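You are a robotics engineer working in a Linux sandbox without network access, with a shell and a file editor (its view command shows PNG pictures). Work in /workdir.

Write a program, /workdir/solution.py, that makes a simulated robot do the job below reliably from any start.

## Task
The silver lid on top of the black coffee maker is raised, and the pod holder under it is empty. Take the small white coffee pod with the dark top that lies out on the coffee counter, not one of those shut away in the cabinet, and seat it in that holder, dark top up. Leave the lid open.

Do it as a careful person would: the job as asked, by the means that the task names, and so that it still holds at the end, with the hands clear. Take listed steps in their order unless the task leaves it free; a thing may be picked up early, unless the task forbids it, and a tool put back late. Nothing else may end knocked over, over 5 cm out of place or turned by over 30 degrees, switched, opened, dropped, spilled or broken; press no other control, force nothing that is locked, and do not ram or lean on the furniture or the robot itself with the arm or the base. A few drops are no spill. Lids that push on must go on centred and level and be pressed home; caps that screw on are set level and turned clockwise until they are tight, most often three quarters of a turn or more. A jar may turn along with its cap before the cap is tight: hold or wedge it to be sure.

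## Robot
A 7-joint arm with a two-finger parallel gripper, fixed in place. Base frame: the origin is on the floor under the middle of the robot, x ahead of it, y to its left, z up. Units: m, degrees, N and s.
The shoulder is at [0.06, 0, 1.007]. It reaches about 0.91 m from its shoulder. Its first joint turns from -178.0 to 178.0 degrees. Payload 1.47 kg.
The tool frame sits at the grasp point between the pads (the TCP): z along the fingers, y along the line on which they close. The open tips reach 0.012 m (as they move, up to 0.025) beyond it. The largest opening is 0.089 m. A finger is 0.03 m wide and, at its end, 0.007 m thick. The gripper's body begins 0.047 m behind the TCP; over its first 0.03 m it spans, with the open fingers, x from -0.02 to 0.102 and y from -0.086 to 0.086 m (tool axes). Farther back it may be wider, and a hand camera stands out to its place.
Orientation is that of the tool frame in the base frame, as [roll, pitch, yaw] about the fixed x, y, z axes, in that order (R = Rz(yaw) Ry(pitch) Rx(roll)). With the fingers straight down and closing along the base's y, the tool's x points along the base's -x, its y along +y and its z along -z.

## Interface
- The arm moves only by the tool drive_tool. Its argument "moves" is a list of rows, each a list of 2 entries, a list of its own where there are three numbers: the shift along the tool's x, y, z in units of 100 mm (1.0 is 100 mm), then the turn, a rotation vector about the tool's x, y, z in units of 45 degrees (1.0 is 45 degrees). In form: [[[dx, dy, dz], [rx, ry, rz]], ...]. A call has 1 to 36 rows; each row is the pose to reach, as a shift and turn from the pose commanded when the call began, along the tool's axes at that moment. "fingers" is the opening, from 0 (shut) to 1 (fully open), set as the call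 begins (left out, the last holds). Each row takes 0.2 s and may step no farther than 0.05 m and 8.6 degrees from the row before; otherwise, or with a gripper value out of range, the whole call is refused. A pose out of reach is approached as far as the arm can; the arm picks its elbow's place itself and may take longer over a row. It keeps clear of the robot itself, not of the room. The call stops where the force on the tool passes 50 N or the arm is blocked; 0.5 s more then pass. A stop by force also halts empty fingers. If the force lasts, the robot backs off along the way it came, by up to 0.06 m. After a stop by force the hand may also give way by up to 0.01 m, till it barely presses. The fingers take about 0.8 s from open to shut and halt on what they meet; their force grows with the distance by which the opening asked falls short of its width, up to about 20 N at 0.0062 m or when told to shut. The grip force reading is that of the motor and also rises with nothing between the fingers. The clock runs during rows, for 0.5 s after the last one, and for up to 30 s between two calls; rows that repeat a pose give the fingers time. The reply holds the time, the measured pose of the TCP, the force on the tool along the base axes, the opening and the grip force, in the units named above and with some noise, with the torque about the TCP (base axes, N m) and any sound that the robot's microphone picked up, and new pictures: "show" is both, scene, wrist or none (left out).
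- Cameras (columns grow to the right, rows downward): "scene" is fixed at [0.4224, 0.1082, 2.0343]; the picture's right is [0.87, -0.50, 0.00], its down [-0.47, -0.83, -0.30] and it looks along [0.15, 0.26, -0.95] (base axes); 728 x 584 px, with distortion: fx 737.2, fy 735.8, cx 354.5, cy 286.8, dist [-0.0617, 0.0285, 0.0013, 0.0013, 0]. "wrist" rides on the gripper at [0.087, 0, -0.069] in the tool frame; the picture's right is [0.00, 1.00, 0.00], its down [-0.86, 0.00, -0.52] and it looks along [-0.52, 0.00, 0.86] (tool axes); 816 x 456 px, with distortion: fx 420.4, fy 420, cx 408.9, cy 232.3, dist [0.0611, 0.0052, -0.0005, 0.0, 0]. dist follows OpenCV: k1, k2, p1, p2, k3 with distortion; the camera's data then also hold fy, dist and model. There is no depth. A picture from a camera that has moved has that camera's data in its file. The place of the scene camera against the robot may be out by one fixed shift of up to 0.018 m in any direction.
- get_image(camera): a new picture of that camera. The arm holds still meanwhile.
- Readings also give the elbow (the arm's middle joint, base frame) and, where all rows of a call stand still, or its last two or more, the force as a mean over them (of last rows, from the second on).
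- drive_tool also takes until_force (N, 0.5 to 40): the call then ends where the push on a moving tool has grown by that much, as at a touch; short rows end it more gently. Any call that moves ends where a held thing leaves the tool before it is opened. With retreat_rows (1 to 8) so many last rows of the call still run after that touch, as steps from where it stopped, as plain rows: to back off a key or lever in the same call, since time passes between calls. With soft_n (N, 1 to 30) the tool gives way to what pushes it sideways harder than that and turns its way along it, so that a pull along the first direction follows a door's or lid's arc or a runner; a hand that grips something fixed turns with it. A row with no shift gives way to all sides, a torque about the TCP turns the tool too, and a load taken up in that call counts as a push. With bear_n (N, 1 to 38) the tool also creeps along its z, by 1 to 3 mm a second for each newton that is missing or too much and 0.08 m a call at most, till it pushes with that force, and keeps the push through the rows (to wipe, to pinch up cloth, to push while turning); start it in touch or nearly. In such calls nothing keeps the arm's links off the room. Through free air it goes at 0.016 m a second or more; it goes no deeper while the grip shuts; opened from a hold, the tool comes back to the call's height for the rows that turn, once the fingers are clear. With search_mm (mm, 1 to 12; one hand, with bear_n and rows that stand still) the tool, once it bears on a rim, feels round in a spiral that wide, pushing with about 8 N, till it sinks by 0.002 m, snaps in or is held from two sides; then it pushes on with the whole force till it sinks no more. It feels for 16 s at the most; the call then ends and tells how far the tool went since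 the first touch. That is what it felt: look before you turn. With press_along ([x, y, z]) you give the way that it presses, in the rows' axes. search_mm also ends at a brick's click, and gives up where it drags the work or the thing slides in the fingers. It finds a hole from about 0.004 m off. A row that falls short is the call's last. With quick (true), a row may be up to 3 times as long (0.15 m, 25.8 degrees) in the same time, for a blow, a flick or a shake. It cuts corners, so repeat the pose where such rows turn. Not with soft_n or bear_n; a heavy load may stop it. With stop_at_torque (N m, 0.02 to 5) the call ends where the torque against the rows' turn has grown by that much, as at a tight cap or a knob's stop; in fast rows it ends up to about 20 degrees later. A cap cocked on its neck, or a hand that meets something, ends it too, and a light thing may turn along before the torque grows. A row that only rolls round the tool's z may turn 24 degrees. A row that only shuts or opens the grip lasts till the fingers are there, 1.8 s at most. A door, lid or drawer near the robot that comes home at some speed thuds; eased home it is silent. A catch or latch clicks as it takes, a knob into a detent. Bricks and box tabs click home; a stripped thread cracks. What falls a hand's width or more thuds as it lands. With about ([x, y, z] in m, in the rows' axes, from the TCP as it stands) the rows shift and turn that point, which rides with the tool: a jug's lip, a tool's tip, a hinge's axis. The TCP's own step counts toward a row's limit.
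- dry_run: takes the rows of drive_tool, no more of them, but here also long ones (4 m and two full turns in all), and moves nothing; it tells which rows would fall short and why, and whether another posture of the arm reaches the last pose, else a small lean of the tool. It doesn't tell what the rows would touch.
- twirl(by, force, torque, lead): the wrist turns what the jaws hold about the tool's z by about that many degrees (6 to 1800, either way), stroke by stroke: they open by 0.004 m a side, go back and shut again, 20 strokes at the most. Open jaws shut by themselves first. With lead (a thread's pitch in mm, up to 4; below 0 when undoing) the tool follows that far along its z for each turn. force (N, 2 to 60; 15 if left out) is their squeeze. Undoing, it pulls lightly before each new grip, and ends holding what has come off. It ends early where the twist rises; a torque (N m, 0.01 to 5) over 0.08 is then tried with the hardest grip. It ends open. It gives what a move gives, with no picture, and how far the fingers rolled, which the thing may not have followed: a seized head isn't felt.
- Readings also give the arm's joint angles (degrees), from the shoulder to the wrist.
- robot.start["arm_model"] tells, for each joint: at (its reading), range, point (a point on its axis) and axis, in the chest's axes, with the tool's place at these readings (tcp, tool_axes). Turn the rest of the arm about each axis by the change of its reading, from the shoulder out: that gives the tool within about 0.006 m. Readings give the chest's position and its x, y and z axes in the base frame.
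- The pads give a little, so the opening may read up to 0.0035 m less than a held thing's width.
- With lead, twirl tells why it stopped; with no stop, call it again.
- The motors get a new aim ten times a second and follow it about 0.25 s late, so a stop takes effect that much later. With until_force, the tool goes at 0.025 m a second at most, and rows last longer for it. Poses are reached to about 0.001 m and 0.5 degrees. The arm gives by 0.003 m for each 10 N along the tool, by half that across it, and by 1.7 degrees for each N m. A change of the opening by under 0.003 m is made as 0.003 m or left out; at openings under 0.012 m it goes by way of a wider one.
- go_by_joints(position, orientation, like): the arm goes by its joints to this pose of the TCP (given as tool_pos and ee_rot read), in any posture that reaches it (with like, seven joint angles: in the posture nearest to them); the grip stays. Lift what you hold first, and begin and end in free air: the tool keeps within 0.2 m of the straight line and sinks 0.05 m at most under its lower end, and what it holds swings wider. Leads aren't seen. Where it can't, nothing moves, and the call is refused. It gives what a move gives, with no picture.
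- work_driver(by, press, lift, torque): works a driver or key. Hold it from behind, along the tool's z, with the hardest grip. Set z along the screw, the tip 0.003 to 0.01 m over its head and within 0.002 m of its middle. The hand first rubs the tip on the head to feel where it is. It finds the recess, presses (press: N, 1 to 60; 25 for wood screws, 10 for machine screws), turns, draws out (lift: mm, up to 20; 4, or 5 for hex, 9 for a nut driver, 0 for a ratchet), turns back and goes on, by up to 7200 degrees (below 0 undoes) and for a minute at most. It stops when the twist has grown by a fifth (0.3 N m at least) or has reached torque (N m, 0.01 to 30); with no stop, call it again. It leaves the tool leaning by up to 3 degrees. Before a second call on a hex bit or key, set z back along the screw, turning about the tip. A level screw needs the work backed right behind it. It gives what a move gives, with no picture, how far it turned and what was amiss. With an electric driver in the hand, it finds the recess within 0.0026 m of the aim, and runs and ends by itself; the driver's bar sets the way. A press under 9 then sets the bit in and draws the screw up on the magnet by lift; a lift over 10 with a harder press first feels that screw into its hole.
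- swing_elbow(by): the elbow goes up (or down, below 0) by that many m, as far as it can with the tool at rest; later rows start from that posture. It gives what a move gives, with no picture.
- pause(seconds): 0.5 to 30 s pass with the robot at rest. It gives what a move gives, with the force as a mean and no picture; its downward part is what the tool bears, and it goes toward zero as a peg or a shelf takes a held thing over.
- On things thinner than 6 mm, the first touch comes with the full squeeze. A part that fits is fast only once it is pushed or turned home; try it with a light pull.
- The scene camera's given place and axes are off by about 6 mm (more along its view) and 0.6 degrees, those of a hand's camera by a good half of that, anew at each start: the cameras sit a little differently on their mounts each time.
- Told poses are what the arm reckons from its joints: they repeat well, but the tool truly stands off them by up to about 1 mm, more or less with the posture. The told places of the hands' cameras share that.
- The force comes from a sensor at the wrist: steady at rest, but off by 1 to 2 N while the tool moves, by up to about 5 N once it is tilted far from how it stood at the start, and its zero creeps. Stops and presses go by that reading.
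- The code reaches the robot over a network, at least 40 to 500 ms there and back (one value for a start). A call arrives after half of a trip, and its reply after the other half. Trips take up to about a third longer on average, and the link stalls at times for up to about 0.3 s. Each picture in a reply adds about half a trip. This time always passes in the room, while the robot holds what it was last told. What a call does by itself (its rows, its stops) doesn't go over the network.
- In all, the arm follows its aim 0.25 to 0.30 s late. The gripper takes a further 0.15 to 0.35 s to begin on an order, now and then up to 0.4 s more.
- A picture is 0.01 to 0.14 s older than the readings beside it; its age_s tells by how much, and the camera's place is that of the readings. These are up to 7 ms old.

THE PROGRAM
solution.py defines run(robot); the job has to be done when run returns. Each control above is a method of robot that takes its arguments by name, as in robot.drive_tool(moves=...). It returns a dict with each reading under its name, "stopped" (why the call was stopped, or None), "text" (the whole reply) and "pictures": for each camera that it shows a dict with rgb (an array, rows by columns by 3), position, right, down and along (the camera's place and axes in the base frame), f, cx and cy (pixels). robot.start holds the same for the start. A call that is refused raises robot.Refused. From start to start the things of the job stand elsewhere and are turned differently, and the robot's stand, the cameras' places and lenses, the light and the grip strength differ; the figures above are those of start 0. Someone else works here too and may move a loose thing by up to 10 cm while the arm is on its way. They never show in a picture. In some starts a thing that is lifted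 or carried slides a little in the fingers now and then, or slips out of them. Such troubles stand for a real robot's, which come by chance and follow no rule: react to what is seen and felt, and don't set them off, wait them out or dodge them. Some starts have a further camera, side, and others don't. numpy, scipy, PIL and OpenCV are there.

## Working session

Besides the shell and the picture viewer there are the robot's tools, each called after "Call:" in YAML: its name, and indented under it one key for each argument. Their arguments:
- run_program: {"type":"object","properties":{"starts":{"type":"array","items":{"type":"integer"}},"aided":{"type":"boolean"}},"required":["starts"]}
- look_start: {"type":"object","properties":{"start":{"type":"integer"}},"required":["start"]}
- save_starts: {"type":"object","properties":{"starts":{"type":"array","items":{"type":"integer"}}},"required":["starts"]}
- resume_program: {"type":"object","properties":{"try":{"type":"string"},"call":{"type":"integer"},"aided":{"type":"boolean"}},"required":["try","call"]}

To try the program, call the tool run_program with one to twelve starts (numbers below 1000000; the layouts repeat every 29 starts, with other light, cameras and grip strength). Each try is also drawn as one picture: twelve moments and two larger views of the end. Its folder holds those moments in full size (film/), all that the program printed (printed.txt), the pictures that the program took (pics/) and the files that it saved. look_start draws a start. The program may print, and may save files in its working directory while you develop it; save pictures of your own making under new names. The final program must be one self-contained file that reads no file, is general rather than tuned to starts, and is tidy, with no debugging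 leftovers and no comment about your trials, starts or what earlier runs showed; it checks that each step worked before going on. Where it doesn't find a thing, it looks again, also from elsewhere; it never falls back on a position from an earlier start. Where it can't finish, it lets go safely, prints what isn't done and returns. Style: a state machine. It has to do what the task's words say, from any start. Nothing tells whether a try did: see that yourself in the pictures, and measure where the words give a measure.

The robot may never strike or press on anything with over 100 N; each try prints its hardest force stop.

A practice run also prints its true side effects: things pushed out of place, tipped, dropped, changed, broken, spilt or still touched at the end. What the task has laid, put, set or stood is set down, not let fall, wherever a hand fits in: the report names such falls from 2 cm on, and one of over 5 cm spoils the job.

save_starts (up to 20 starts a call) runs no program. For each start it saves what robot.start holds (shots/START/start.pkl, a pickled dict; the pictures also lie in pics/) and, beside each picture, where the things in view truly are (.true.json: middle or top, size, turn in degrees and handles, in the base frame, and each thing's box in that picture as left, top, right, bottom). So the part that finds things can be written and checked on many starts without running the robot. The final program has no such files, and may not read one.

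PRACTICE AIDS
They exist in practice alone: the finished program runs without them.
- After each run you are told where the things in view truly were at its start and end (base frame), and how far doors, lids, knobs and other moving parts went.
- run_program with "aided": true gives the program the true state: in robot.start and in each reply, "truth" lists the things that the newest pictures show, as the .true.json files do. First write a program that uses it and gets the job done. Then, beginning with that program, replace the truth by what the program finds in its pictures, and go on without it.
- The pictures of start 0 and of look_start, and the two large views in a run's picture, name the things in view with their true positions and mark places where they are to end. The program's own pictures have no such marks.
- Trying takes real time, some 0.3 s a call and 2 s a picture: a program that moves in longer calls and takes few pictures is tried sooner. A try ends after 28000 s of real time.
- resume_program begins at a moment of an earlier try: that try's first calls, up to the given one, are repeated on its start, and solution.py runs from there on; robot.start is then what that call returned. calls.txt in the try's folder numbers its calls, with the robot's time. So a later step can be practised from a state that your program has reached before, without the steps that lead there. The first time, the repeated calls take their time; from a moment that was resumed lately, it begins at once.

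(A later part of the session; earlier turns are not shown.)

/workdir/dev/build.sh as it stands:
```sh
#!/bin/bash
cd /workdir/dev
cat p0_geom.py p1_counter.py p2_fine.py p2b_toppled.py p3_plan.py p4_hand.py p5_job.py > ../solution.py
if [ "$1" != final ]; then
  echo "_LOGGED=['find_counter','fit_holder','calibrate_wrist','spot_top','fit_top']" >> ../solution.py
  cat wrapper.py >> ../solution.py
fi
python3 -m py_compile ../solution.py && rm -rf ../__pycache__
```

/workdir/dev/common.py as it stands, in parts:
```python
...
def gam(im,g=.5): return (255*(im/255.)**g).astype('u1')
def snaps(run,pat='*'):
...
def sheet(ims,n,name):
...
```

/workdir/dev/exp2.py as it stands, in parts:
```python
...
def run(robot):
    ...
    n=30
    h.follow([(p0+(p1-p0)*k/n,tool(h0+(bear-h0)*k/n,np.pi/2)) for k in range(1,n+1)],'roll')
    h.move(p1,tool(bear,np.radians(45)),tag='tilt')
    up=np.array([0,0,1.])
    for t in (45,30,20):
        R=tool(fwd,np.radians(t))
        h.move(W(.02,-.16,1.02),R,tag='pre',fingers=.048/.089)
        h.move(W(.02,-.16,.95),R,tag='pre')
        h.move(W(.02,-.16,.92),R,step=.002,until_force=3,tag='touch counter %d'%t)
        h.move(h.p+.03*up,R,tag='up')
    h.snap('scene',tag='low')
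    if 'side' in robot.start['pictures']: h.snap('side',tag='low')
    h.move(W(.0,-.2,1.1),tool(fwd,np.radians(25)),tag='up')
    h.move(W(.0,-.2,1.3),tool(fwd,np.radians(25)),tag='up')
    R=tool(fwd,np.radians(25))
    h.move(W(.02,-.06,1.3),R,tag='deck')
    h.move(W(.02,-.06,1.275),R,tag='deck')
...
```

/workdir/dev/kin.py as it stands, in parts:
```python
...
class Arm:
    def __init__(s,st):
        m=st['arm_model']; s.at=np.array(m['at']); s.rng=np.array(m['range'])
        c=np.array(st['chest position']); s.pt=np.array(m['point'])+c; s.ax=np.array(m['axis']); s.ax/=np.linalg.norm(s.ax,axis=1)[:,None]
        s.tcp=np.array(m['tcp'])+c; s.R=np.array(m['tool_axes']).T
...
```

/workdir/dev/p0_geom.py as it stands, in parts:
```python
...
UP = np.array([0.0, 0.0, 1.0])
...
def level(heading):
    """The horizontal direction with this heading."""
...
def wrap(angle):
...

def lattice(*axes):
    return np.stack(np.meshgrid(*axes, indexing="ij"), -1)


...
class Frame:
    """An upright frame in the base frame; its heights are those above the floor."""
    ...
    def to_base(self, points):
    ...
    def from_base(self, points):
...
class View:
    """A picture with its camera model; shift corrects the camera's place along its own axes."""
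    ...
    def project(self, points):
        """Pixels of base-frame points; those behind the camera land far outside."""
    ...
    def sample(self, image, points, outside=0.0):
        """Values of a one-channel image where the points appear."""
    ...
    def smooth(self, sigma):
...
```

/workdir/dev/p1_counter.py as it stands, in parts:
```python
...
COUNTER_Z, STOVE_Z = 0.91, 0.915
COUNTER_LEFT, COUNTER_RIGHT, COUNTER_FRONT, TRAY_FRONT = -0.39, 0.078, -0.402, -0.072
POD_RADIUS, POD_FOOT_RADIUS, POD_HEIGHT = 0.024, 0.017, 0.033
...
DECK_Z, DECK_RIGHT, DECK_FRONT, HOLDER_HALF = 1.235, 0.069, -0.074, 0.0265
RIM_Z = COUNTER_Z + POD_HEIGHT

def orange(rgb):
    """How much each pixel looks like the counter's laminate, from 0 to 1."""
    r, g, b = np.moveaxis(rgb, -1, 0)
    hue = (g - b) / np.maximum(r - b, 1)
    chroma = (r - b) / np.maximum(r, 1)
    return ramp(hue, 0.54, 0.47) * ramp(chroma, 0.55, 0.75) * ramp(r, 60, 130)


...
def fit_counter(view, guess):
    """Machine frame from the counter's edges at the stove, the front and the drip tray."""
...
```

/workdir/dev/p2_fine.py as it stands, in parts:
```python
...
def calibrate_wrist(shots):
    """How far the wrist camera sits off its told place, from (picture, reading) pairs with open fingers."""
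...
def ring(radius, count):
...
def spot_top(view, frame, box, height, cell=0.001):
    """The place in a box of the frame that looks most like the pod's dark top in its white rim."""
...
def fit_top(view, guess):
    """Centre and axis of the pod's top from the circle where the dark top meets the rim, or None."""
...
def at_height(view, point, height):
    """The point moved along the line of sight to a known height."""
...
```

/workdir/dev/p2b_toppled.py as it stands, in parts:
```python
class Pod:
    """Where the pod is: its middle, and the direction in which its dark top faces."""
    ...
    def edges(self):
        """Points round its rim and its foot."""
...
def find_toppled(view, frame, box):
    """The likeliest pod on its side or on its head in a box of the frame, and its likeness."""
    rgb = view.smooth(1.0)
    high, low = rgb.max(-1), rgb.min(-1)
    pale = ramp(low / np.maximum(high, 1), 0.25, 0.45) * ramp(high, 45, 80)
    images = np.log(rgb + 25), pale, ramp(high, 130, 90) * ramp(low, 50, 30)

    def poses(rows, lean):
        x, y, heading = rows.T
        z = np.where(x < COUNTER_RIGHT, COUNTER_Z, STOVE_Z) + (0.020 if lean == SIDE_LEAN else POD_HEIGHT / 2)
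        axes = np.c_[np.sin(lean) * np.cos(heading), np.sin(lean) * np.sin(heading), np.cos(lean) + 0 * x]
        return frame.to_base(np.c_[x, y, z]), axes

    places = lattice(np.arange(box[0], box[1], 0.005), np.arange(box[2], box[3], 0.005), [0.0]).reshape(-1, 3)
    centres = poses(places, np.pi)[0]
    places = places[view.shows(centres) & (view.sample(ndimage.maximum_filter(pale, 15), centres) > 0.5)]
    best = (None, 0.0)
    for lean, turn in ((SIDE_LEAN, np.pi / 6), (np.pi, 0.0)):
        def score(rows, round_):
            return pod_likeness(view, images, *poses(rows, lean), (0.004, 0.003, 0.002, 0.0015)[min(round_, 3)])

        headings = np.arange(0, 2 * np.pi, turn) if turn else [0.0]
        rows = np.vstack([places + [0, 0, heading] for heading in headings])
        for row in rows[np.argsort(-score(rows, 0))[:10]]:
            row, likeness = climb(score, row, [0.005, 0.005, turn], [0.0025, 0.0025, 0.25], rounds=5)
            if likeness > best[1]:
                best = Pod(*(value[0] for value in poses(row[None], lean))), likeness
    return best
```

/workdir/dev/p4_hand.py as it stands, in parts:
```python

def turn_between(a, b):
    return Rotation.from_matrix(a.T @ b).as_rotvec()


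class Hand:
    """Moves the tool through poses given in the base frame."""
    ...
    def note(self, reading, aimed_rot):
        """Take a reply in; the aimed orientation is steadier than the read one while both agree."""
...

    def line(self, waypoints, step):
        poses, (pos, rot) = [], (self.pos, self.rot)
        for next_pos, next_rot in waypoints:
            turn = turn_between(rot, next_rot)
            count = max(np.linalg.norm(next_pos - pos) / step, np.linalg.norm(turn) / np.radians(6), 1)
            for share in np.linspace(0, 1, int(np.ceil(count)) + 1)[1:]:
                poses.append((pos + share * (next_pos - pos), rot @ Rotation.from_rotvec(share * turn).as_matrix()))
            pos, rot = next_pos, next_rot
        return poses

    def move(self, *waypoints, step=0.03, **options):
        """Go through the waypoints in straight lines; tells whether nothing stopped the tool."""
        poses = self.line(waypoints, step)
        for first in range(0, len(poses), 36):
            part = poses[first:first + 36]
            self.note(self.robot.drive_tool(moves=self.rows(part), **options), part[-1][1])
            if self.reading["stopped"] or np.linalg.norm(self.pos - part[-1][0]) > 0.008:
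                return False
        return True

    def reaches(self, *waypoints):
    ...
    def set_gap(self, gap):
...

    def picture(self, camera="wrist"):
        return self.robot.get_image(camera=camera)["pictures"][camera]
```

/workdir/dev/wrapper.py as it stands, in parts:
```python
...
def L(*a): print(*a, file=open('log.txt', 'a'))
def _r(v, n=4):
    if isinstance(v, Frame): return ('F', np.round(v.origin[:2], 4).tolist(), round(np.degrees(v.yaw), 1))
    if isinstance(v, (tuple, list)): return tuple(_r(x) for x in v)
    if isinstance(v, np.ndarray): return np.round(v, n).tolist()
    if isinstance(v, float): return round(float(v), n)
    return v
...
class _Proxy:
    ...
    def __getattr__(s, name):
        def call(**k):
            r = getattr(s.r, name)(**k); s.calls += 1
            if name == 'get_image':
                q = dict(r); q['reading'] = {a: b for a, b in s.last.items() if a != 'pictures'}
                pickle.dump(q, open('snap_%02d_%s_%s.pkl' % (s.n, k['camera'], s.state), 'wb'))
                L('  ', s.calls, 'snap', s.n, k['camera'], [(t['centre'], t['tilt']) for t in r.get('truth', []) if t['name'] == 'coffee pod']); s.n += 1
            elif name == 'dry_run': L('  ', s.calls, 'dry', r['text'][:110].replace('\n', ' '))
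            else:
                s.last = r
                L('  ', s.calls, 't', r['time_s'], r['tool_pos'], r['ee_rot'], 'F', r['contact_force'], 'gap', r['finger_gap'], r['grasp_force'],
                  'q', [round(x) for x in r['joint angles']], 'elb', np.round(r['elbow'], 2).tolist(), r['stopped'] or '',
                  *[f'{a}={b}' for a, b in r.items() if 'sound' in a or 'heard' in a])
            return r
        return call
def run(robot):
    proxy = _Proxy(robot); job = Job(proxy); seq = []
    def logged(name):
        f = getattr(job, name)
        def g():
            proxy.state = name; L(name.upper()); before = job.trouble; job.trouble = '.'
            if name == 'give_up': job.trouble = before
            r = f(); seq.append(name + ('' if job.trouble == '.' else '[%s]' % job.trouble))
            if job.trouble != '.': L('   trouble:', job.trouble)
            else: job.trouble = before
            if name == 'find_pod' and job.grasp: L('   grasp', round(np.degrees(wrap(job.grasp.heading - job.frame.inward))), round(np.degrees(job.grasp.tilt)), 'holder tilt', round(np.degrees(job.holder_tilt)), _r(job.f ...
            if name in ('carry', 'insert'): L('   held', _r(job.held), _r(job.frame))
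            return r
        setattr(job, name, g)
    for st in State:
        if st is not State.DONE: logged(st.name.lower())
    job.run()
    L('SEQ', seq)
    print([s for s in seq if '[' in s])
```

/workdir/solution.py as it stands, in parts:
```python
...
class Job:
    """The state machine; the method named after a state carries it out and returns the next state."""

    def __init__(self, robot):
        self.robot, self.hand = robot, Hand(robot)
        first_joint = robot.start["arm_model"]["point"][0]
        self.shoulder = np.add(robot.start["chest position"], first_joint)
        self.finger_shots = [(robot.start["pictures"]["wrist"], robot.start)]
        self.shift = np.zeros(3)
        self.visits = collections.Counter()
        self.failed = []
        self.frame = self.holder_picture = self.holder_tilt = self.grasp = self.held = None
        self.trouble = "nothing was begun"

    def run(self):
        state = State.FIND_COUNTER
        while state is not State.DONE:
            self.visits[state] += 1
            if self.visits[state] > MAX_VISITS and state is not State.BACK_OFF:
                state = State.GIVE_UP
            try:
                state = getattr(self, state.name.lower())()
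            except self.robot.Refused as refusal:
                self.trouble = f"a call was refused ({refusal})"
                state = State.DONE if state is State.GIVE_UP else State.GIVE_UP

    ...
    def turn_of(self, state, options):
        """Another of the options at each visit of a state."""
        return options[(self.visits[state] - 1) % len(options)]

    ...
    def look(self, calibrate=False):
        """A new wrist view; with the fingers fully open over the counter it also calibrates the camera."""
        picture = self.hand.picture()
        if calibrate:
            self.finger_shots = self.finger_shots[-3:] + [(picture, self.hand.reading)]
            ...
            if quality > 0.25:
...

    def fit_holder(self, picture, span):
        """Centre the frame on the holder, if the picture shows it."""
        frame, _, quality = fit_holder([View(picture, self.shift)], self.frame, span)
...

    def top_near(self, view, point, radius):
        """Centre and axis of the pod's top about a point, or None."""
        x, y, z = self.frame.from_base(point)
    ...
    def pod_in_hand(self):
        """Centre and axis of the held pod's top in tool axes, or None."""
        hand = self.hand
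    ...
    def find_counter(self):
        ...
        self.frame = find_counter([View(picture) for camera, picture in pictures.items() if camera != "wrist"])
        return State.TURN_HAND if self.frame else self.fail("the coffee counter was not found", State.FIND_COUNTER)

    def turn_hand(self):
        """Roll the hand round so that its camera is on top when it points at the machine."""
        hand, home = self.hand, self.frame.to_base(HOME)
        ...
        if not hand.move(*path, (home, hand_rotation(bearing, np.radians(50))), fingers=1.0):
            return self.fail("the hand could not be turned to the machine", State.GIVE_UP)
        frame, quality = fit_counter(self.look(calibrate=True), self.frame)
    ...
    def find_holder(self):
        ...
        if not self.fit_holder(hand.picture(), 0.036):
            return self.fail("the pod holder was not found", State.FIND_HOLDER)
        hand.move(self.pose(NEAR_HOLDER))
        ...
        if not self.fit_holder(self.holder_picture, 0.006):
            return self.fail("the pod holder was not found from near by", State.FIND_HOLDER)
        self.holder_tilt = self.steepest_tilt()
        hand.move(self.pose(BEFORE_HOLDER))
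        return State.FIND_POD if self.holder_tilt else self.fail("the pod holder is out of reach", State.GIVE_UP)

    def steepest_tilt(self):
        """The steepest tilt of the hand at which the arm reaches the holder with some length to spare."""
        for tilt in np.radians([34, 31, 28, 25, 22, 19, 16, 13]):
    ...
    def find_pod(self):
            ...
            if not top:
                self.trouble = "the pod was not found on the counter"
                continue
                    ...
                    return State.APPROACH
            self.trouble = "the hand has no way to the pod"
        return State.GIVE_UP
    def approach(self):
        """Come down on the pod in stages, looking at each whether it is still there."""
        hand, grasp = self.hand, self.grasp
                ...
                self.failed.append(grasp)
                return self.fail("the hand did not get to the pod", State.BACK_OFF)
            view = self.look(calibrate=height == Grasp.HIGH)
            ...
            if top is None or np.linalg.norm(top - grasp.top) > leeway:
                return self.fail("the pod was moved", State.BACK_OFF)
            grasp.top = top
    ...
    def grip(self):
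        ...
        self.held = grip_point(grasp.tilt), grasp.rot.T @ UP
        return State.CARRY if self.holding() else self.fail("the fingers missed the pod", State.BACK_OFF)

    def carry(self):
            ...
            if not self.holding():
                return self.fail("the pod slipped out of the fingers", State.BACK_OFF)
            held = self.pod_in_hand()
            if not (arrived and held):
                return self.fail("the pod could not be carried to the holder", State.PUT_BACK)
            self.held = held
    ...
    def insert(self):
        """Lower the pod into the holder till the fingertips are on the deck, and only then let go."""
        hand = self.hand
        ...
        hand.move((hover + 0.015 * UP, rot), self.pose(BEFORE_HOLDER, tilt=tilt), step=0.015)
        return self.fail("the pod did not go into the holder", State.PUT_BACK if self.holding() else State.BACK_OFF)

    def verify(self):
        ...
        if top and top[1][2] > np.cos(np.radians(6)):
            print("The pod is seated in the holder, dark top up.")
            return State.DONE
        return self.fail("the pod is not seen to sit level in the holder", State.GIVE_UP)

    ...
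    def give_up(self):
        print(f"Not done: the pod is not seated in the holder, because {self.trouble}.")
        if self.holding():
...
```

View /workdir/pics/t.png

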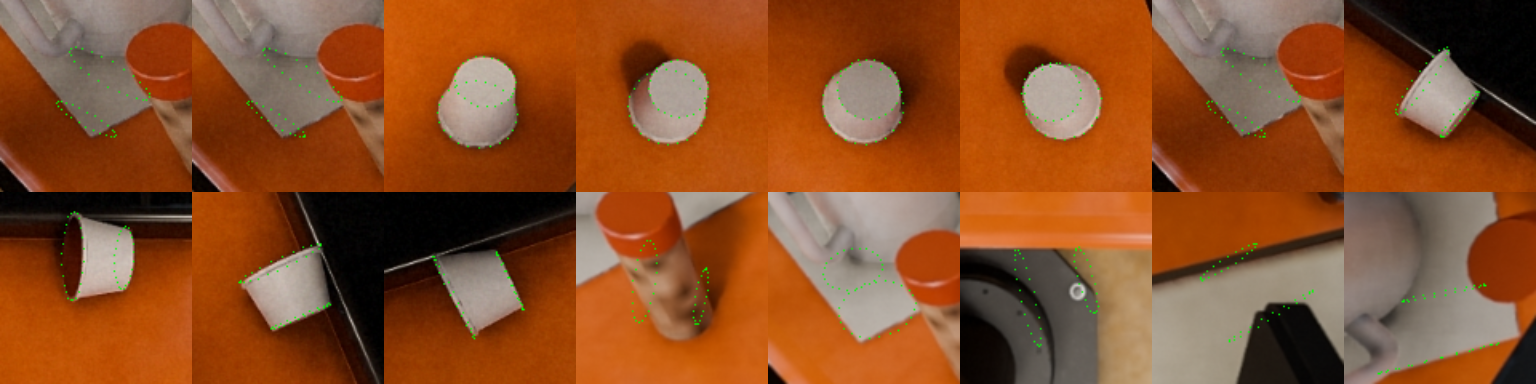

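```bash
cd /workdir/dev && cat > p3_plan.py <<'EOF'


# The hand, in tool axes.
FULL_GAP, APPROACH_GAP, RELEASE_GAP = 0.089, 0.070, 0.057
CAMERA = np.array([0.087, 0.0, -0.069])
FINGER_CORNERS = np.array([(-0.0165, 0.0, 0.0225), (0.0165, 0.0, 0.0225)])  # of the tips, when on the pod
GRIP_DEPTH = 0.0155  # the pod is held this far above the lower of these corners
LOW, HIGH = 0.045, 0.16  # heights of the stops on the way down to the counter

FIXTURES = np.array([  # x range, y range, top
    (COUNTER_LEFT, COUNTER_RIGHT, COUNTER_FRONT, 0.3, COUNTER_Z),
    (COUNTER_RIGHT, 0.9, -0.47, 0.3, STOVE_Z),
    (0.155, 0.9, -0.37, 0.3, 0.952),  # the stove's grates
    (0.38, 0.9, -0.37, 0.3, 1.10),  # what stands on the stove
    (-0.39, 0.075, TRAY_FRONT - 0.003, 0.3, 1.265),  # coffee maker
    (-0.19, -0.11, -0.108, 0.0, 1.21),  # handles of its carafe and filter drawer
    (-1.2, COUNTER_LEFT, -0.52, 0.3, 2.0)])  # fridge


def hand_rotation(heading, tilt):
    """Tool axes with the fingers pointing along heading, tilt below level, the camera on top."""
    ahead = level(heading)
    z = ahead * np.cos(tilt) - UP * np.sin(tilt)
    x = ahead * np.sin(tilt) + UP * np.cos(tilt)
    return np.stack([x, np.cross(z, x), z], 1)


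def tip_drop(rot):
    """How far the fingertips reach below the TCP."""
    return -(FINGER_CORNERS @ rot[2]).min()


def grip_point(tilt):
    """Where in the tool the pod is to be held: equally far from the two lower edges of the pad."""
    corner = FINGER_CORNERS[int(tilt > np.pi / 2)]
    return corner - np.sign(corner) * GRIP_DEPTH / (abs(np.cos(tilt)) + np.sin(tilt))


def hand_balls():
    """Balls (x, y, z, radius) that cover the half-open hand and the wrist, however it is turned."""
    y = APPROACH_GAP / 2
    side = np.array([(0.008, y + 0.003, 0.011, 0.009), (-0.008, y + 0.003, 0.011, 0.009),
                     (0.008, y + 0.004, -0.006, 0.010), (-0.008, y + 0.004, -0.006, 0.010),
                     (0.007, y + 0.012, -0.025, 0.012), (-0.007, y + 0.012, -0.025, 0.012),
                     (0, y + 0.022, -0.043, 0.016), (0, 0.070, -0.066, 0.015),
                     (0, 0.030, -0.075, 0.028), (0, 0.022, -0.115, 0.037)])
    middle = np.array([(-0.038, 0, -0.103, 0.027), (*CAMERA, 0.025),
                       (0, 0, -0.155, 0.045), (0, 0, -0.20, 0.047), (0, 0, -0.245, 0.047)])
    wrist = np.c_[ring(0.076, 10) + [0, 0, -0.247], np.full(10, 0.048)]
    return np.vstack([side, side * [1, -1, 1, 1], middle, wrist])


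class Clutter:
    """Room round the counter: the fixtures, and all but the pod that hides the laminate, taken as tall."""

    CELL, TALL = 0.003, COUNTER_Z + 0.13

    def __init__(self, view, frame, pod):
        self.frame, self.balls = frame, hand_balls()
        self.corner = np.array([COUNTER_LEFT, COUNTER_FRONT + 0.012])
        u = np.arange(self.corner[0], COUNTER_RIGHT - 0.01, self.CELL)
        v = np.arange(self.corner[1], TRAY_FRONT - 0.015, self.CELL)
        r, g, b = np.moveaxis(view.smooth(1.0), -1, 0)
        bare = np.uint8((g - b < 0.52 * (r - b)) & (r - b > 0.76 * r) & (r > 35))
        outline = cv2.convexHull(np.int32(view.project(pod.edges())))
        cv2.fillConvexPoly(bare, outline, 1)
        cv2.polylines(bare, [outline], True, 1, 9)
        taken = view.sample(np.float32(bare), frame.to_base(lattice(u, v, [COUNTER_Z])[:, :, 0])) < 0.5
        taken = ndimage.binary_opening(ndimage.binary_closing(np.pad(taken, 2), iterations=2), np.ones((3, 3)))
        self.distance = ndimage.distance_transform_edt(~np.pad(taken, 58)) * self.CELL
        self.corner -= 60 * self.CELL

    def free_round(self, points):
        """Level distance from machine-frame points to the nearest loose thing."""
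        cells = ((points[:, :2] - self.corner) / self.CELL).T
        return ndimage.map_coordinates(self.distance, cells, order=1, mode="nearest")

    def clearance(self, poses):
        """The least room round the hand at these poses; bare tops count only where they are very near."""
        points = self.frame.from_base(np.vstack([self.balls[:, :3] @ rot.T + pos for pos, rot in poses]))
        radii = np.tile(self.balls[:, 3], len(poses))
        x, y, z = points.T[:, :, None]
        x0, x1, y0, y1, top = FIXTURES.T
        apart = np.maximum([np.maximum(x0 - x, x - x1), np.maximum(y0 - y, y - y1), z - top], 0)
        fixed = np.linalg.norm(apart, axis=0) - radii[:, None]
        fixed[:, :2] *= 3
        loose = np.hypot(self.free_round(points), np.maximum(points[:, 2] - self.TALL, 0)) - radii
        return min(fixed.min(), loose.min())


class Stance:
    """The hand at the counter; it gets there at a slant, so that the camera keeps the place in view."""

    def __init__(self, pos, heading, tilt):
        self.pos, self.heading, self.tilt = pos, heading, tilt
        self.rot = hand_rotation(heading, tilt)

    def pose(self, height=0.0):
        slant = 0.45 * np.cos(min(1.5 * self.tilt, np.pi / 2))
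        return self.pos + height * (UP - slant * level(self.heading)), self.rot

    def way(self):
        return [self.pose(height) for height in (HIGH, 0.09, LOW, 0.0)]

    def merit(self, clutter, shoulder):
        """Room for the hand and ease for the arm, which has more scope on the stove's side; None if blocked."""
        room = clutter.clearance(self.way())
        swing = wrap(self.heading - bearing(shoulder, self.pos))
        cramped = max(0.30 - np.linalg.norm((self.pos - 0.25 * self.rot[:, 2] - shoulder)[:2]), 0)
        awkward = 0.004 * swing ** 2 + 0.03 * max(-swing, 0) * np.cos(self.tilt) + 0.08 * cramped
        return min(room, 0.03) - awkward if room > 0.006 else None


class Grasp(Stance):
    """A stance with the pod between the fingers; square if they close across its axis."""

    def __init__(self, pod, heading, tilt):
        self.pod = pod
        self.square = not pod.on_side or abs(np.sin(heading - pod.heading)) < 0.02
        if not self.square:
            point, self.gap = pod.centre, 0.026
        elif pod.upright or pod.on_side:
            point, self.gap = pod.top, 0.042
        else:
            point, self.gap = pod.centre + 0.004 * UP, 0.036
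        super().__init__(point - hand_rotation(heading, tilt) @ grip_point(tilt), heading, tilt)

    def on(self, pod):
        """The same grasp on the pod as it is seen now."""
        return Grasp(pod, self.heading + pod.on_side * wrap(pod.heading - self.pod.heading), self.tilt)

    def like(self, other):
        turn = np.linalg.norm(turn_between(self.rot, other.rot))
        return np.linalg.norm(self.pod.centre - other.pod.centre) < 0.01 and turn < np.radians(14)

    def set_down(self, spot, heading, tilt):
        """The stance that has the held pod rest on a spot, and how far it then leans."""
        rot = hand_rotation(heading, tilt)
        turn = rot @ self.rot.T
        pod = Pod(turn @ (self.pod.centre - self.pos), turn @ self.pod.axis)
        height = max(-pod.edges()[:, 2].min(), tip_drop(rot) + 0.003)
        return Stance(spot - pod.centre * [1, 1, 0] + height * UP, heading, tilt), pod.lean


def ranked(options):
    """The second entries of (merit, option) pairs, the best first."""
    return [option for _, option in sorted(options, key=lambda entry: -entry[0])]


def rated_grasps(pod, tilts, clutter, shoulder):
    """(merit, grasp) for the grasps that have room."""
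    straight = bearing(shoulder, pod.centre)
    swings = list(np.radians(np.arange(-60, 121, 7.5)))
    if pod.on_side:
        swings += [s for s in wrap(pod.heading - straight + np.array([0, np.pi])) if -1.9 < s < 2.2]
    grasps = [Grasp(pod, straight + swing, tilt) for tilt in tilts for swing in swings]
    rated = [(grasp.merit(clutter, shoulder), grasp) for grasp in grasps]
    return [(merit, grasp) for merit, grasp in rated if merit is not None]


def rank_regrasps(pod, clutter, shoulder):
    """Pairs of a grasp and a set-down that stand the pod up, turn it onto its side, or bring it into the open."""
    tilts = np.radians([22, 35, 50, 70, 88, 104])
    spots = clutter.frame.to_base(lattice([-0.08, -0.04, 0.0], [-0.30, -0.25, -0.20], [COUNTER_Z]).reshape(-1, 3))
    places = []  # the best one for each tilt
    for tilt in tilts:
        rated = []
        for spot, swing in itertools.product(spots, np.radians([-25, 0, 25, 50, 75])):
            stance = Grasp(Pod(spot + 0.008 * UP), bearing(shoulder, spot) + swing, tilt)
            merit = stance.merit(clutter, shoulder)
            if merit is not None:
                around = clutter.free_round(clutter.frame.from_base([spot]))[0]
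                rated.append((merit + 0.1 * min(around, 0.13), spot, stance.heading, tilt))
        places += sorted(rated, key=lambda entry: -entry[0])[:2]
    options = []
    for (merit, grasp), (worth, spot, heading, tilt) in itertools.product(rated_grasps(pod, tilts, clutter, shoulder), places):
        if grasp.square or tilt == grasp.tilt:
            stance, lean = grasp.set_down(spot, heading, tilt)
            if tilt == grasp.tilt:
                gain = 0.02 * grasp.square
            elif lean < np.radians(20):
                gain = 0.2 - 0.05 * lean
            elif pod.lean > np.radians(135) and lean < np.radians(112):
                gain = 0.2 - 0.03 * lean
            else:
                continue
            options.append((gain + merit + worth, (grasp, stance)))
    return ranked(options)
EOF
python3 - <<'EOF'
s=open('p4_hand.py').read()
s=s.replace('''def turn_between(a, b):
    return Rotation.from_matrix(a.T @ b).as_rotvec()


''','')
s=s.replace("def move(self, *waypoints, step=0.03, **options):","def move(self, *waypoints, step=0.035, **options):")
s=s.replace('''    def line(self, waypoints, step):
        poses, (pos, rot) = [], (self.pos, self.rot)
''','''    def line(self, waypoints, step=0.035):
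        poses, (pos, rot) = [], (self.pos, self.rot)
''')
s=s.replace('''    def picture(self''','''    def raise_elbow(self, height):
        if self.reading["elbow"][2] < height - 0.1:
            self.note(self.robot.swing_elbow(by=height - self.reading["elbow"][2]), self.rot)

    def picture(self''')
open('p4_hand.py','w').write(s)
s=open('p0_geom.py').read()
s=s.replace('''def lattice(''','''def bearing(start, end):
    return np.arctan2(end[1] - start[1], end[0] - start[0])


def turn_between(a, b):
    return Rotation.from_matrix(a.T @ b).as_rotvec()


def lattice(''')
open('p0_geom.py','w').write(s)
EOF
cat > p5_job.py <<'EOF'


class State(enum.Enum):
    FIND_COUNTER = enum.auto()
    TURN_HAND = enum.auto()
    FIND_HOLDER = enum.auto()
    FIND_POD = enum.auto()
    APPROACH = enum.auto()
    GRIP = enum.auto()
    SET_DOWN = enum.auto()
    CARRY = enum.auto()
    INSERT = enum.auto()
    VERIFY = enum.auto()
    PUT_BACK = enum.auto()
    BACK_OFF = enum.auto()
    GIVE_UP = enum.auto()
    DONE = enum.auto()


# Places of the hand in the machine's frame.
HOME = (-0.04, -0.33, 1.30)
BEFORE_HOLDER = (-0.01, -0.18, 1.30)
NEAR_HOLDER = (0.0, -0.07, 1.29)
HOLDER_VIEWS = ((0.0, -0.19, 1.33), (0.03, -0.15, 1.34), (-0.03, -0.22, 1.36))
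COUNTER_VIEWS = (((0.11, -0.40, 1.14), 45, 33), ((-0.06, -0.33, 1.20), 0, 45),  # with heading and tilt
                 ((0.10, -0.28, 1.18), 75, 45), ((0.05, -0.33, 1.22), -20, 50))
POD_AREA = (COUNTER_LEFT, 0.16, -0.42, -0.07)
LOOK_TILT = np.radians(22)
MIN_TILT = np.radians(16)
HOVER = 0.026
SEATED_Z = 1.233
TOUCH = 3.0
MAX_VISITS = 12


class Job:
    """The state machine; the method named after a state carries it out and returns the next state."""

    def __init__(self, robot):
        self.robot, self.hand = robot, Hand(robot)
        self.shoulder = np.add(robot.start["chest position"], robot.start["arm_model"]["point"][0])
        self.finger_shots = [(robot.start["pictures"]["wrist"], robot.start)]
        self.shift = np.zeros(3)
        self.visits = collections.Counter()
        self.failed = []
        self.frame = self.holder_picture = self.holder_tilt = None
        self.clutter = self.grasp = self.target = self.stance = self.held = None
        self.trouble = "nothing was begun"

    def run(self):
        state = State.FIND_COUNTER
        while state is not State.DONE:
            self.visits[state] += 1
            if self.visits[state] > MAX_VISITS and state is not State.BACK_OFF:
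                state = State.GIVE_UP
            try:
                state = getattr(self, state.name.lower())()
            except self.robot.Refused as refusal:
                self.trouble = f"a call was refused ({refusal})"
                state = State.DONE if state is State.GIVE_UP else State.GIVE_UP

    def fail(self, trouble, state):
        self.trouble = trouble
        return state

    def turn_of(self, state, options):
        """Another of the options at each visit of a state."""
        return options[(self.visits[state] - 1) % len(options)]

    def pose(self, place, heading=0.0, tilt=LOOK_TILT):
        return self.frame.to_base(place), hand_rotation(self.frame.inward + heading, tilt)

    def look(self, calibrate=False):
        """A new wrist view; with the fingers fully open over the counter it also calibrates the camera."""
        picture = self.hand.picture()
        if calibrate:
            self.finger_shots = self.finger_shots[-3:] + [(picture, self.hand.reading)]
            shift, quality = calibrate_wrist(self.finger_shots)
            if quality > 0.25:
                self.shift = shift
        return View(picture, self.shift)

    def fit_holder(self, picture, span):
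        """Centre the frame on the holder, if the picture shows it."""
        frame, _, quality = fit_holder([View(picture, self.shift)], self.frame, span)
        if quality > 0.7:
            self.frame = Frame(*frame.origin[:2], self.frame.yaw + wrap(frame.yaw - self.frame.yaw) / 3)
        return quality > 0.7

    def box_round(self, point, radius):
        x, y, _ = self.frame.from_base(point)
        return x - radius, x + radius, y - radius, y + radius

    def top_near(self, view, point, radius):
        """Centre and axis of the pod's top about a point, or None."""
        spot, score = spot_top(view, self.frame, self.box_round(point, radius), point[2])
        top = fit_top(view, spot) if score > 0.1 else None
        return top if top and np.linalg.norm(top[0] - point) < radius + 0.012 else None

    def standing(self, view, top):
        """The pod that stands on the counter or the stove with this top, or None."""
        if not top or top[1][2] < np.cos(np.radians(15)):
            return None
        ground = ground_z(self.frame.from_base(top[0])[0])
        return Pod(at_height(view, top[0], ground + POD_HEIGHT) - POD_HEIGHT / 2 * UP)

    def toppled(self, view, box):
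        pod, likeness = find_toppled(view, self.frame, box)
        return pod if likeness > 0.8 else None

    def holding(self):
        return bool(self.grasp) and self.hand.gap > self.grasp.gap + 0.002 and self.hand.reading["grasp_force"] > 3

    def pod_in_hand(self):
        """Centre and axis of the held pod's top in tool axes, or None."""
        hand = self.hand
        top = self.top_near(self.look(), hand.pos + hand.rot @ self.held[0], 0.01)
        return top and (hand.rot.T @ (top[0] - hand.pos), hand.rot.T @ top[1])

    def first_clear(self, *ways):
        """The first of the ways that has room and is in reach, else the last."""
        clear = (way for way in ways[:-1]
                 if self.clutter.clearance(self.hand.line(way)) > 0.012 and self.hand.reaches(*way))
        return next(clear, ways[-1])

    def find_counter(self):
        pictures = self.robot.start["pictures"]
        if self.visits[State.FIND_COUNTER] > 1:
            self.hand.move((self.hand.pos, self.hand.rot))
            pictures = {camera: self.hand.picture(camera) for camera in pictures}
        self.frame = find_counter([View(picture) for camera, picture in pictures.items() if camera != "wrist"])
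        return State.TURN_HAND if self.frame else self.fail("the coffee counter was not found", State.FIND_COUNTER)

    def turn_hand(self):
        """Roll the hand round so that its camera is on top when it points at the machine."""
        hand, home = self.hand, self.frame.to_base(HOME)
        outward, heading = bearing(self.shoulder, home), np.arctan2(hand.rot[1, 0], hand.rot[0, 0])
        roll = (outward - heading) % (2 * np.pi) - 2 * np.pi * (hand.reading["joint angles"][6] < 0)
        near = self.shoulder + 0.33 * level(outward) + 0.27 * UP
        path = [(hand.pos + share * (near - hand.pos), hand_rotation(heading + share * roll, np.pi / 2))
                for share in np.linspace(0, 1, 7)[1:]]
        if not hand.move(*path, (home, hand_rotation(outward, np.radians(50))), fingers=1.0):
            return self.fail("the hand could not be turned to the machine", State.GIVE_UP)
        frame, quality = fit_counter(self.look(calibrate=True), self.frame)
        if quality > 0.45:
            self.frame = frame
        return State.FIND_HOLDER

    def find_holder(self):
        hand = self.hand
        hand.move(self.pose(self.turn_of(State.FIND_HOLDER, HOLDER_VIEWS)))
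        if not self.fit_holder(hand.picture(), 0.036):
            return self.fail("the pod holder was not found", State.FIND_HOLDER)
        hand.move(self.pose(NEAR_HOLDER))
        self.holder_picture = hand.picture()
        if not self.fit_holder(self.holder_picture, 0.006):
            return self.fail("the pod holder was not found from near by", State.FIND_HOLDER)
        self.holder_tilt = self.steepest_tilt()
        hand.move(self.pose(BEFORE_HOLDER))
        return State.FIND_POD if self.holder_tilt else self.fail("the pod holder is out of reach", State.GIVE_UP)

    def steepest_tilt(self):
        """The steepest tilt of the hand at which the arm reaches the holder with some length to spare."""
        for tilt in np.radians([34, 31, 28, 25, 22, 19, 16, 13]):
            rot = hand_rotation(self.frame.inward, tilt)
            seat = self.frame.to_base([0, 0.012, DECK_Z + GRIP_DEPTH]) - rot @ grip_point(tilt)
            if self.hand.reaches((seat + HOVER * UP, rot), (seat, rot)):
                return tilt
        return None

    def find_pod(self):
        self.trouble = "the pod was not found on the counter"
        for place, heading, tilt in COUNTER_VIEWS:
            self.hand.move(self.pose(place, *np.radians([heading, tilt])), fingers=1.0)
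            view = self.look(calibrate=True)
            spot, score = spot_top(view, self.frame, POD_AREA, RIM_Z)
            pod = self.standing(view, score > 0.5 and fit_top(view, spot)) or self.toppled(view, POD_AREA)
            if pod:
                self.clutter = Clutter(view, self.frame, pod)
                if self.choose_grasp(pod):
                    return State.APPROACH
                self.trouble = "the hand has no way to the pod"
        return State.GIVE_UP

    def choose_grasp(self, pod):
        """Choose a grasp that suits the holder, else one with a place where to set the pod down better."""
        def direct():
            tilts = np.arange(max(self.holder_tilt, MIN_TILT), MIN_TILT - 0.001, -np.radians(3))
            rated = rated_grasps(pod, tilts, self.clutter, self.shoulder) if pod.upright else []
            yield from ((grasp, None) for grasp in ranked((m + 0.015 * g.tilt, g) for m, g in rated)[:30])
            yield from rank_regrasps(pod, self.clutter, self.shoulder)[:60]

        for grasp, target in direct():
            way = grasp.way() + ([grasp.pose(LOW), target.pose(LOW), target.pose()] if target else [])
            if not any(map(grasp.like, self.failed)) and self.hand.reaches(*way):
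                self.grasp, self.stance, self.target = grasp, grasp, target
                return True
        return False

    def approach(self):
        """Come down on the pod in stages, looking at each whether it is still there."""
        hand = self.hand
        for height, leeway, options in ((HIGH, 0.012, {}),
                                        (LOW, 0.006, {"step": 0.02, "fingers": APPROACH_GAP / FULL_GAP}),
                                        (0.0, 0.005, {"step": 0.005, "until_force": TOUCH})):
            if not hand.move(self.grasp.pose(height), **options):
                self.failed.append(self.grasp)
                return self.fail("the hand did not get to the pod", State.BACK_OFF)
            if height == HIGH:
                hand.raise_elbow(self.shoulder[2] + 0.27)
            before = self.grasp.pod
            if before.upright or height == HIGH:
                view = self.look(calibrate=height == HIGH)
                if before.upright:
                    pod = self.standing(view, self.top_near(view, before.top, leeway))
                else:
                    pod = self.toppled(view, self.box_round(before.centre, leeway))
                if not pod or np.linalg.norm(pod.top - before.top) > leeway:
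                    return self.fail("the pod was moved", State.BACK_OFF)
                self.grasp = self.stance = self.grasp.on(pod)
        return State.GRIP

    def grip(self):
        hand, grasp = self.hand, self.grasp
        hand.move(grasp.pose(), until_force=TOUCH)
        hand.set_gap(grasp.gap)
        if not self.holding():
            return self.fail("the fingers missed the pod", State.BACK_OFF)
        hand.move(grasp.pose(LOW), step=0.015)
        if not self.holding():
            return self.fail("the pod slipped out of the fingers", State.BACK_OFF)
        return State.SET_DOWN if self.target else State.CARRY

    def set_down(self):
        """Turn the pod and set it down in the open, to take it anew."""
        hand, grasp, target = self.hand, self.grasp, self.target
        way = self.first_clear([target.pose(LOW)], [grasp.pose(HIGH), target.pose(HIGH), target.pose(LOW)])
        if not hand.move(*way, step=0.02):
            self.failed += [grasp] * self.holding()
            return self.fail("the pod could not be turned", State.PUT_BACK if self.holding() else State.BACK_OFF)
        self.stance = target
        return State.PUT_BACK

    def carry(self):
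        """Bring the pod up before the machine, where the counter is all round under it."""
        hand, grasp = self.hand, self.grasp
        self.held = grip_point(grasp.tilt), grasp.rot.T @ UP
        before = self.pose(BEFORE_HOLDER, tilt=grasp.tilt)
        under = np.array([*before[0][:2], hand.pos[2]]), grasp.rot
        arrived = hand.move(*self.first_clear([under, before], [before], [grasp.pose(HIGH), before]))
        if not self.holding():
            return self.fail("the pod slipped out of the fingers", State.BACK_OFF)
        held = arrived and self.pod_in_hand()
        if not held:
            return self.fail("the pod could not be carried to the holder", State.PUT_BACK)
        self.held = held
        self.fit_holder(self.holder_picture, 0.006)
        return State.INSERT

    def insert(self):
        """Lower the pod into the holder till the fingertips are on the deck, and only then let go."""
        hand = self.hand
        centre, axis = self.held
        tilt = min(np.arctan2(-axis[2], axis[0]), self.holder_tilt)
        rot = hand_rotation(self.frame.inward, tilt)
        seat = self.frame.origin - rot @ centre
        seat[2] = DECK_Z + tip_drop(rot) + 0.001
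        hover = seat + HOVER * UP
        arrived = hand.move((hover + 0.008 * UP - 0.04 * level(self.frame.inward), rot), (hover, rot), step=0.02)
        held = self.pod_in_hand()
        if held:
            seat[:2] = (self.frame.origin - rot @ held[0])[:2]
            arrived = hand.move((seat + HOVER * UP, rot))
        if arrived and held:
            hand.move((seat, rot), step=0.003, until_force=TOUCH)
            held = self.pod_in_hand()
            if held and np.linalg.norm(hand.pos - seat) < 0.003:
                hand.set_gap(RELEASE_GAP)
                hand.move((hover, rot), step=0.01)
                return State.VERIFY
        hand.move((hover + 0.015 * UP, rot), self.pose(BEFORE_HOLDER, tilt=tilt), step=0.015)
        return self.fail("the pod did not go into the holder", State.PUT_BACK if self.holding() else State.BACK_OFF)

    def verify(self):
        hand = self.hand
        hand.move(self.pose(NEAR_HOLDER))
        top = self.top_near(self.look(), self.frame.to_base([0, 0, SEATED_Z]), 0.006)
        hand.move(self.pose(BEFORE_HOLDER), self.pose(HOME))
        if top and top[1][2] > np.cos(np.radians(6)):
            print("The pod is seated in the holder, dark top up.")
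            return State.DONE
        return self.fail("the pod is not seen to sit level in the holder", State.GIVE_UP)

    def put_back(self):
        """Lower the pod onto the counter."""
        hand, stance = self.hand, self.stance
        hand.move(*self.first_clear([stance.pose(LOW)], [stance.pose(HIGH), stance.pose(LOW)]), step=0.025)
        hand.move(stance.pose(), step=0.004, until_force=TOUCH)
        return State.BACK_OFF

    def back_off(self):
        """Open the fingers and take the hand up out of the way."""
        hand = self.hand
        hand.set_gap(APPROACH_GAP)
        stance = Stance(hand.pos, self.stance.heading, self.stance.tilt)
        rise = self.stance.pose(HIGH)[0][2] - hand.pos[2]
        if rise > 0:
            hand.move((stance.pose(rise)[0], hand.rot), step=0.02)
        return State.FIND_POD

    def give_up(self):
        print(f"Not done: the pod is not seated in the holder, because {self.trouble}.")
        if self.holding():
            self.put_back()
            self.back_off()
        return State.DONE


def run(robot):
    Job(robot).run()
EOF
python3 - <<'EOF'
s=open('p1_counter.py').read()
s=s.replace('''def orange(rgb):''','''def ground_z(x):
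    return np.where(x < COUNTER_RIGHT, COUNTER_Z, STOVE_Z)


def orange(rgb):''')
open('p1_counter.py','w').write(s)
s=open('p2b_toppled.py').read()
s=s.replace("np.where(x < COUNTER_RIGHT, COUNTER_Z, STOVE_Z)","ground_z(x)")
s=s.replace("    best = (None, 0.0)\n","    best = (None, 0.0)\n    if not len(places):\n        return best\n")
open('p2b_toppled.py','w').write(s)
s=open('wrapper.py').read()
s=s.replace("    if isinstance(v, (tuple, list))","    if isinstance(v, Pod): return ('Pod', _r(v.centre), round(np.degrees(v.lean)), round(np.degrees(v.heading)))\n    if isinstance(v, (tuple, list))")
s=s.replace("""            if name == 'find_pod' and job.grasp: L('   grasp', round(np.degrees(wrap(job.grasp.heading - job.frame.inward))), round(np.degrees(job.grasp.tilt)), 'holder tilt', round(np.degrees(job.holder_tilt)), _r(job.frame.from_base(job.grasp.top)))
""","""            if name == 'find_pod' and r is State.APPROACH:
                deg = lambda a: round(np.degrees(wrap(a))); g_, t_, F = job.grasp, job.target, job.frame
                L('   grasp', _r(F.from_base(g_.pod.centre)[:2] * 1000, 0), 'lean', round(np.degrees(g_.pod.lean)), deg(g_.pod.heading - F.inward) if g_.pod.on_side else '', 'by', deg(g_.heading - F.inward), deg(g_.tilt), 'sq' if g_.square else 'ASKEW',
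                  *(('->', _r(F.from_base(t_.pos)[:2] * 1000, 0), deg(t_.heading - F.inward), deg(t_.tilt)) if t_ else ()))
""")
s=s.replace("            if job.trouble != '.': L(","            if name == 'find_pod' and r is State.APPROACH: job.trouble = '.'; seq[-1] = name\n            if job.trouble != '.': L(")
# deliberate drops, to practise the recovery
s=s.replace("""    for st in State:
""","""    if _DROPS:
        rng = np.random.default_rng(int(abs(robot.start['tool_pos'][1]) * 1e5) + _SEED); left = [_DROPS]; carry = job.carry
        def dropping():
            if not left[0]: return carry()
            left[0] -= 1; hand, grasp = job.hand, job.grasp
            before = job.pose(BEFORE_HOLDER, tilt=grasp.tilt); under = np.array([*before[0][:2], hand.pos[2]]), grasp.rot
            poses = hand.line(job.first_clear([under, before], [before], [grasp.pose(HIGH), before]))
            z = rng.uniform(*_DROP_Z); hand.move(*[p for p in poses if p[0][2] < z])
            if job.holding():
                hand.move((hand.pos, hand.rot @ Rotation.from_rotvec([0, rng.uniform(*_DROP_TIP), 0]).as_matrix()))
                L('   DROP at', _r(job.frame.from_base(hand.pos) * 1000, 0)); hand.set_gap(0.052)
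            return State.BACK_OFF
        job.carry = dropping
    for st in State:
""")
s=s.replace("def run(robot):","def run(robot):\n    global MAX_VISITS\n    if _DROPS: MAX_VISITS = 30")
s=s.replace("print([s for s in seq if '[' in s])","print([s[:60] for s in seq if '[' in s], seq.count('set_down'))")
open('wrapper.py','w').write(s)
s=open('build.sh').read()
s=s.replace("""'fit_top']" >>""","""'fit_top','find_toppled']; _DROPS=${DROPS:-0}; _SEED=${SEED:-0}; _DROP_Z=(${DROP_Z:-1.05,1.3}); _DROP_TIP=(${DROP_TIP:--0.5,0.5})" >>""")
open('build.sh','w').write(s)
EOF
cat > summ.py <<'EOF'
import sys,glob,re,os
for d in sorted(glob.glob(f'/workdir/runs/{sys.argv[1]}_start*'),key=lambda p:int(p.split('start')[-1])):
    if not os.path.exists(d+'/log.txt'): continue
    print('==',d.split('/')[-1])
    for l in open(d+'/log.txt'):
        l=l.strip()
        if l.startswith(('grasp','trouble','DROP')): print('  ',l.replace('.0,',',').replace('.0]',']')[:120])
        elif 'stopped' in l: print('     !',l.split(' [')[0],l[l.find('stopped'):][:60])
EOF
DROPS=3 ./build.sh
```

```text
(no output)
```

Call:
run_program:
  starts: [0,10,4]
  aided: true

```text
start 0: the program ran to its end; ended at 58 s after 34 calls; force stops 0; side effects: none; picture: runs/011_start0/film.png
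truly, at the start (base frame, m): coffee pod middle [0.472, 0.158, 0.926], turned -158.0 degrees; pod holder top [0.652, 0.365, 1.2], turned -45.0 degrees; toothpick jar middle [0.311, 0.269, 0.953], turned -45.0 degrees; oven light switch middle [0.436, -0.021, 0.828], slid to -0.0 (shut 0.0, open 0.014); front left burner knob middle [0.486, -0.073, 0.838], turned to 0.0 degrees (shut 0.0, open 200.0); front left burner grate middle [0.656, -0.006, 0.932], turned -45.0 degrees
truly, at the end (base frame, m): coffee pod middle [0.606, 0.345, 0.952], turned 69.0 degrees; pod holder top [0.652, 0.365, 1.2], turned -45.0 degrees; coffee stop key middle [0.496, 0.411, 1.239], slid to -0.0 (shut 0.0, open 0.003); cup key middle [0.475, 0.432, 1.239], slid to -0.0 (shut 0.0, open 0.003); toothpick jar middle [0.311, 0.269, 0.953], turned -45.0 degrees; pot key middle [0.454, 0.454, 1.239], slid to -0.0 (shut 0.0, open 0.003); front left burner grate middle [0.656, -0.006, 0.932], turned -45.0 degrees; filter drawer middle [0.531, 0.457, 1.177], slid to 0.0 (shut 0.0, open 0.125); pod lid middle [0.691, 0.412, 1.323], turned to 85.0 degrees (shut 0.0, open 85.0); front left burner knob middle [0.486, -0.073, 0.838], turned to 0.0 degrees (shut 0.0, open 200.0); coffee carafe middle [0.538, 0.462, 1.011], turned 55.0 degrees; tall mug middle [0.226, 0.38, 0.974], turned -107.0 degrees
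truly, parts that move: oven light switch slides from 0 (shut) to 14 (open) mm: -0 at the start, -0 to -0 on the way, -0 at the end; front left burner knob turns from 0 (shut) to 200 (open) degrees: 0 at the start, 0 to 0 on the way, 0 at the end; coffee stop key slides from 0 (shut) to 3 (open) mm: -0 at the start, -0 to -0 on the way, -0 at the end; cup key slides from 0 (shut) to 3 (open) mm: -0 at the start, -0 to -0 on the way, -0 at the end; pot key slides from 0 (shut) to 3 (open) mm: -0 at the start, -0 to -0 on the way, -0 at the end; filter drawer slides from 0 (shut) to 125 (open) mm: 0 at the start, 0 to 0 on the way, 0 at the end; pod lid turns from 0 (shut) to 85 (open) degrees: 85 at the start, 85 to 85 on the way, 85 at the end; oven timer dial turns from 0 (shut) to 270 (open) degrees: 0 at the start, 0 to 0 on the way, 0 at the end
Not done: the pod is not seated in the holder, because the pod was not found on the counter.
['find_pod[the pod was not found on the counter]', 'give_up[the pod was not found on the counter]'] 0

start 10: the program ran to its end; ended at 62 s after 35 calls; force stops 0; side effects: none; picture: runs/011_start10/film.png
truly, at the start (base frame, m): coffee pod middle [0.574, 0.264, 0.926], turned 179.0 degrees; pod holder top [0.723, 0.436, 1.2], turned -45.0 degrees; toothpick jar middle [0.382, 0.339, 0.953], turned -45.0 degrees; oven light switch middle [0.507, 0.05, 0.828], slid to -0.0 (shut 0.0, open 0.014)
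truly, at the end (base frame, m): coffee pod middle [0.796, 0.372, 0.935], turned -169.0 degrees; pod holder top [0.723, 0.436, 1.2], turned -45.0 degrees; coffee stop key middle [0.567, 0.482, 1.239], slid to -0.0 (shut 0.0, open 0.003); cup key middle [0.546, 0.503, 1.239], slid to -0.0 (shut 0.0, open 0.003); toothpick jar middle [0.382, 0.339, 0.953], turned -45.0 degrees; pot key middle [0.524, 0.524, 1.239], slid to -0.0 (shut 0.0, open 0.003); front left burner grate middle [0.727, 0.065, 0.932], turned -45.0 degrees; filter drawer middle [0.601, 0.528, 1.177], slid to 0.0 (shut 0.0, open 0.125); pod lid middle [0.761, 0.483, 1.323], turned to 85.0 degrees (shut 0.0, open 85.0); oven light switch middle [0.507, 0.05, 0.828], slid to -0.0 (shut 0.0, open 0.014); front left burner knob middle [0.556, -0.002, 0.838], turned to 0.0 degrees (shut 0.0, open 200.0); coffee carafe middle [0.609, 0.533, 1.011], turned 55.0 degrees; tall mug middle [0.296, 0.451, 0.974], turned -107.0 degrees
truly, parts that move: oven light switch slides from 0 (shut) to 14 (open) mm: -0 at the start, -0 to -0 on the way, -0 at the end; coffee stop key slides from 0 (shut) to 3 (open) mm: -0 at the start, -0 to -0 on the way, -0 at the end; cup key slides from 0 (shut) to 3 (open) mm: -0 at the start, -0 to -0 on the way, -0 at the end; pot key slides from 0 (shut) to 3 (open) mm: -0 at the start, -0 to -0 on the way, -0 at the end; filter drawer slides from 0 (shut) to 125 (open) mm: 0 at the start, 0 to 0 on the way, 0 at the end; pod lid turns from 0 (shut) to 85 (open) degrees: 85 at the start, 85 to 85 on the way, 85 at the end; oven timer dial turns from 0 (shut) to 270 (open) degrees: 0 at the start, 0 to 0 on the way, 0 at the end; front left burner knob turns from 0 (shut) to 200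 (open) degrees: 0 at the start, 0 to 0 on the way, 0 at the end
Not done: the pod is not seated in the holder, because the pod was not found on the counter.
['find_pod[the pod was not found on the counter]', 'give_up[the pod was not found on the counter]'] 0

start 4: the program ran to its end; ended at 54 s after 38 calls; force stops 0; side effects: none; picture: runs/011_start4/film.png
truly, at the start (base frame, m): coffee pod middle [0.161, 0.627, 0.926], turned -11.0 degrees; pod holder top [0.203, 0.819, 1.2], turned 0.0 degrees
truly, at the end (base frame, m): coffee pod middle [0.196, 0.832, 0.952], turned 10.0 degrees; pod holder top [0.203, 0.819, 1.2], turned 0.0 degrees; coffee stop key middle [0.06, 0.742, 1.239], slid to -0.0 (shut 0.0, open 0.003); cup key middle [0.03, 0.742, 1.239], slid to -0.0 (shut 0.0, open 0.003); toothpick jar middle [0.03, 0.51, 0.953], turned 0.0 degrees; pot key middle [0.0, 0.742, 1.239], slid to -0.0 (shut 0.0, open 0.003); front left burner grate middle [0.468, 0.56, 0.932], turned 0.0 degrees; filter drawer middle [0.052, 0.798, 1.177], slid to 0.0 (shut 0.0, open 0.125); pod lid middle [0.197, 0.88, 1.323], turned to 85.0 degrees (shut 0.0, open 85.0); oven light switch middle [0.323, 0.393, 0.828], slid to -0.0 (shut 0.0, open 0.014); front left burner knob middle [0.395, 0.392, 0.838], turned to 0.0 degrees (shut 0.0, open 200.0); coffee carafe middle [0.054, 0.807, 1.011], turned 100.0 degrees; tall mug middle [-0.109, 0.529, 0.974], turned -62.0 degrees
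truly, parts that move: coffee stop key slides from 0 (shut) to 3 (open) mm: -0 at the start, -0 to -0 on the way, -0 at the end; cup key slides from 0 (shut) to 3 (open) mm: -0 at the start, -0 to -0 on the way, -0 at the end; pot key slides from 0 (shut) to 3 (open) mm: -0 at the start, -0 to -0 on the way, -0 at the end; filter drawer slides from 0 (shut) to 125 (open) mm: 0 at the start, 0 to 0 on the way, 0 at the end; pod lid turns from 0 (shut) to 85 (open) degrees: 85 at the start, 85 to 85 on the way, 85 at the end; oven timer dial turns from 0 (shut) to 270 (open) degrees: 0 at the start, 0 to 0 on the way, 0 at the end; oven light switch slides from 0 (shut) to 14 (open) mm: -0 at the start, -0 to -0 on the way, -0 at the end; front left burner knob turns from 0 (shut) to 200 (open) degrees: 0 at the start, 0 to 0 on the way, 0 at the end
Not done: the pod is not seated in the holder, because the pod was not found on the counter.
['find_pod[the pod was not found on the counter]', 'give_up[the pod was not found on the counter]'] 0
```

```bash
cd /workdir/dev && python3 summ.py 011; python3 -c "
from common import *
a=sum([snaps('011_start%d'%s,'*wrist_find_pod')[1:] for s in (0,10,4)],[])
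sheet([cv2.resize(gam(c['rgb'],.7),None,fx=.5,fy=.5,interpolation=cv2.INTER_AREA) for c in a],4,'t')"
```

```text
== 011_start0
   grasp [17, -275] lean 0  by 13 34 sq
   DROP at [-10, -179, 1199]
   trouble: the pod was not found on the counter
   trouble: the pod was not found on the counter
== 011_start4
   grasp [-42, -192] lean 0  by -2 19 sq
   DROP at [-11, -179, 1265]
   trouble: the pod was not found on the counter
   trouble: the pod was not found on the counter
== 011_start10
   grasp [11, -227] lean 0  by -18 31 sq
   DROP at [-10, -180, 1266]
   trouble: the pod was not found on the counter
   trouble: the pod was not found on the counter
```

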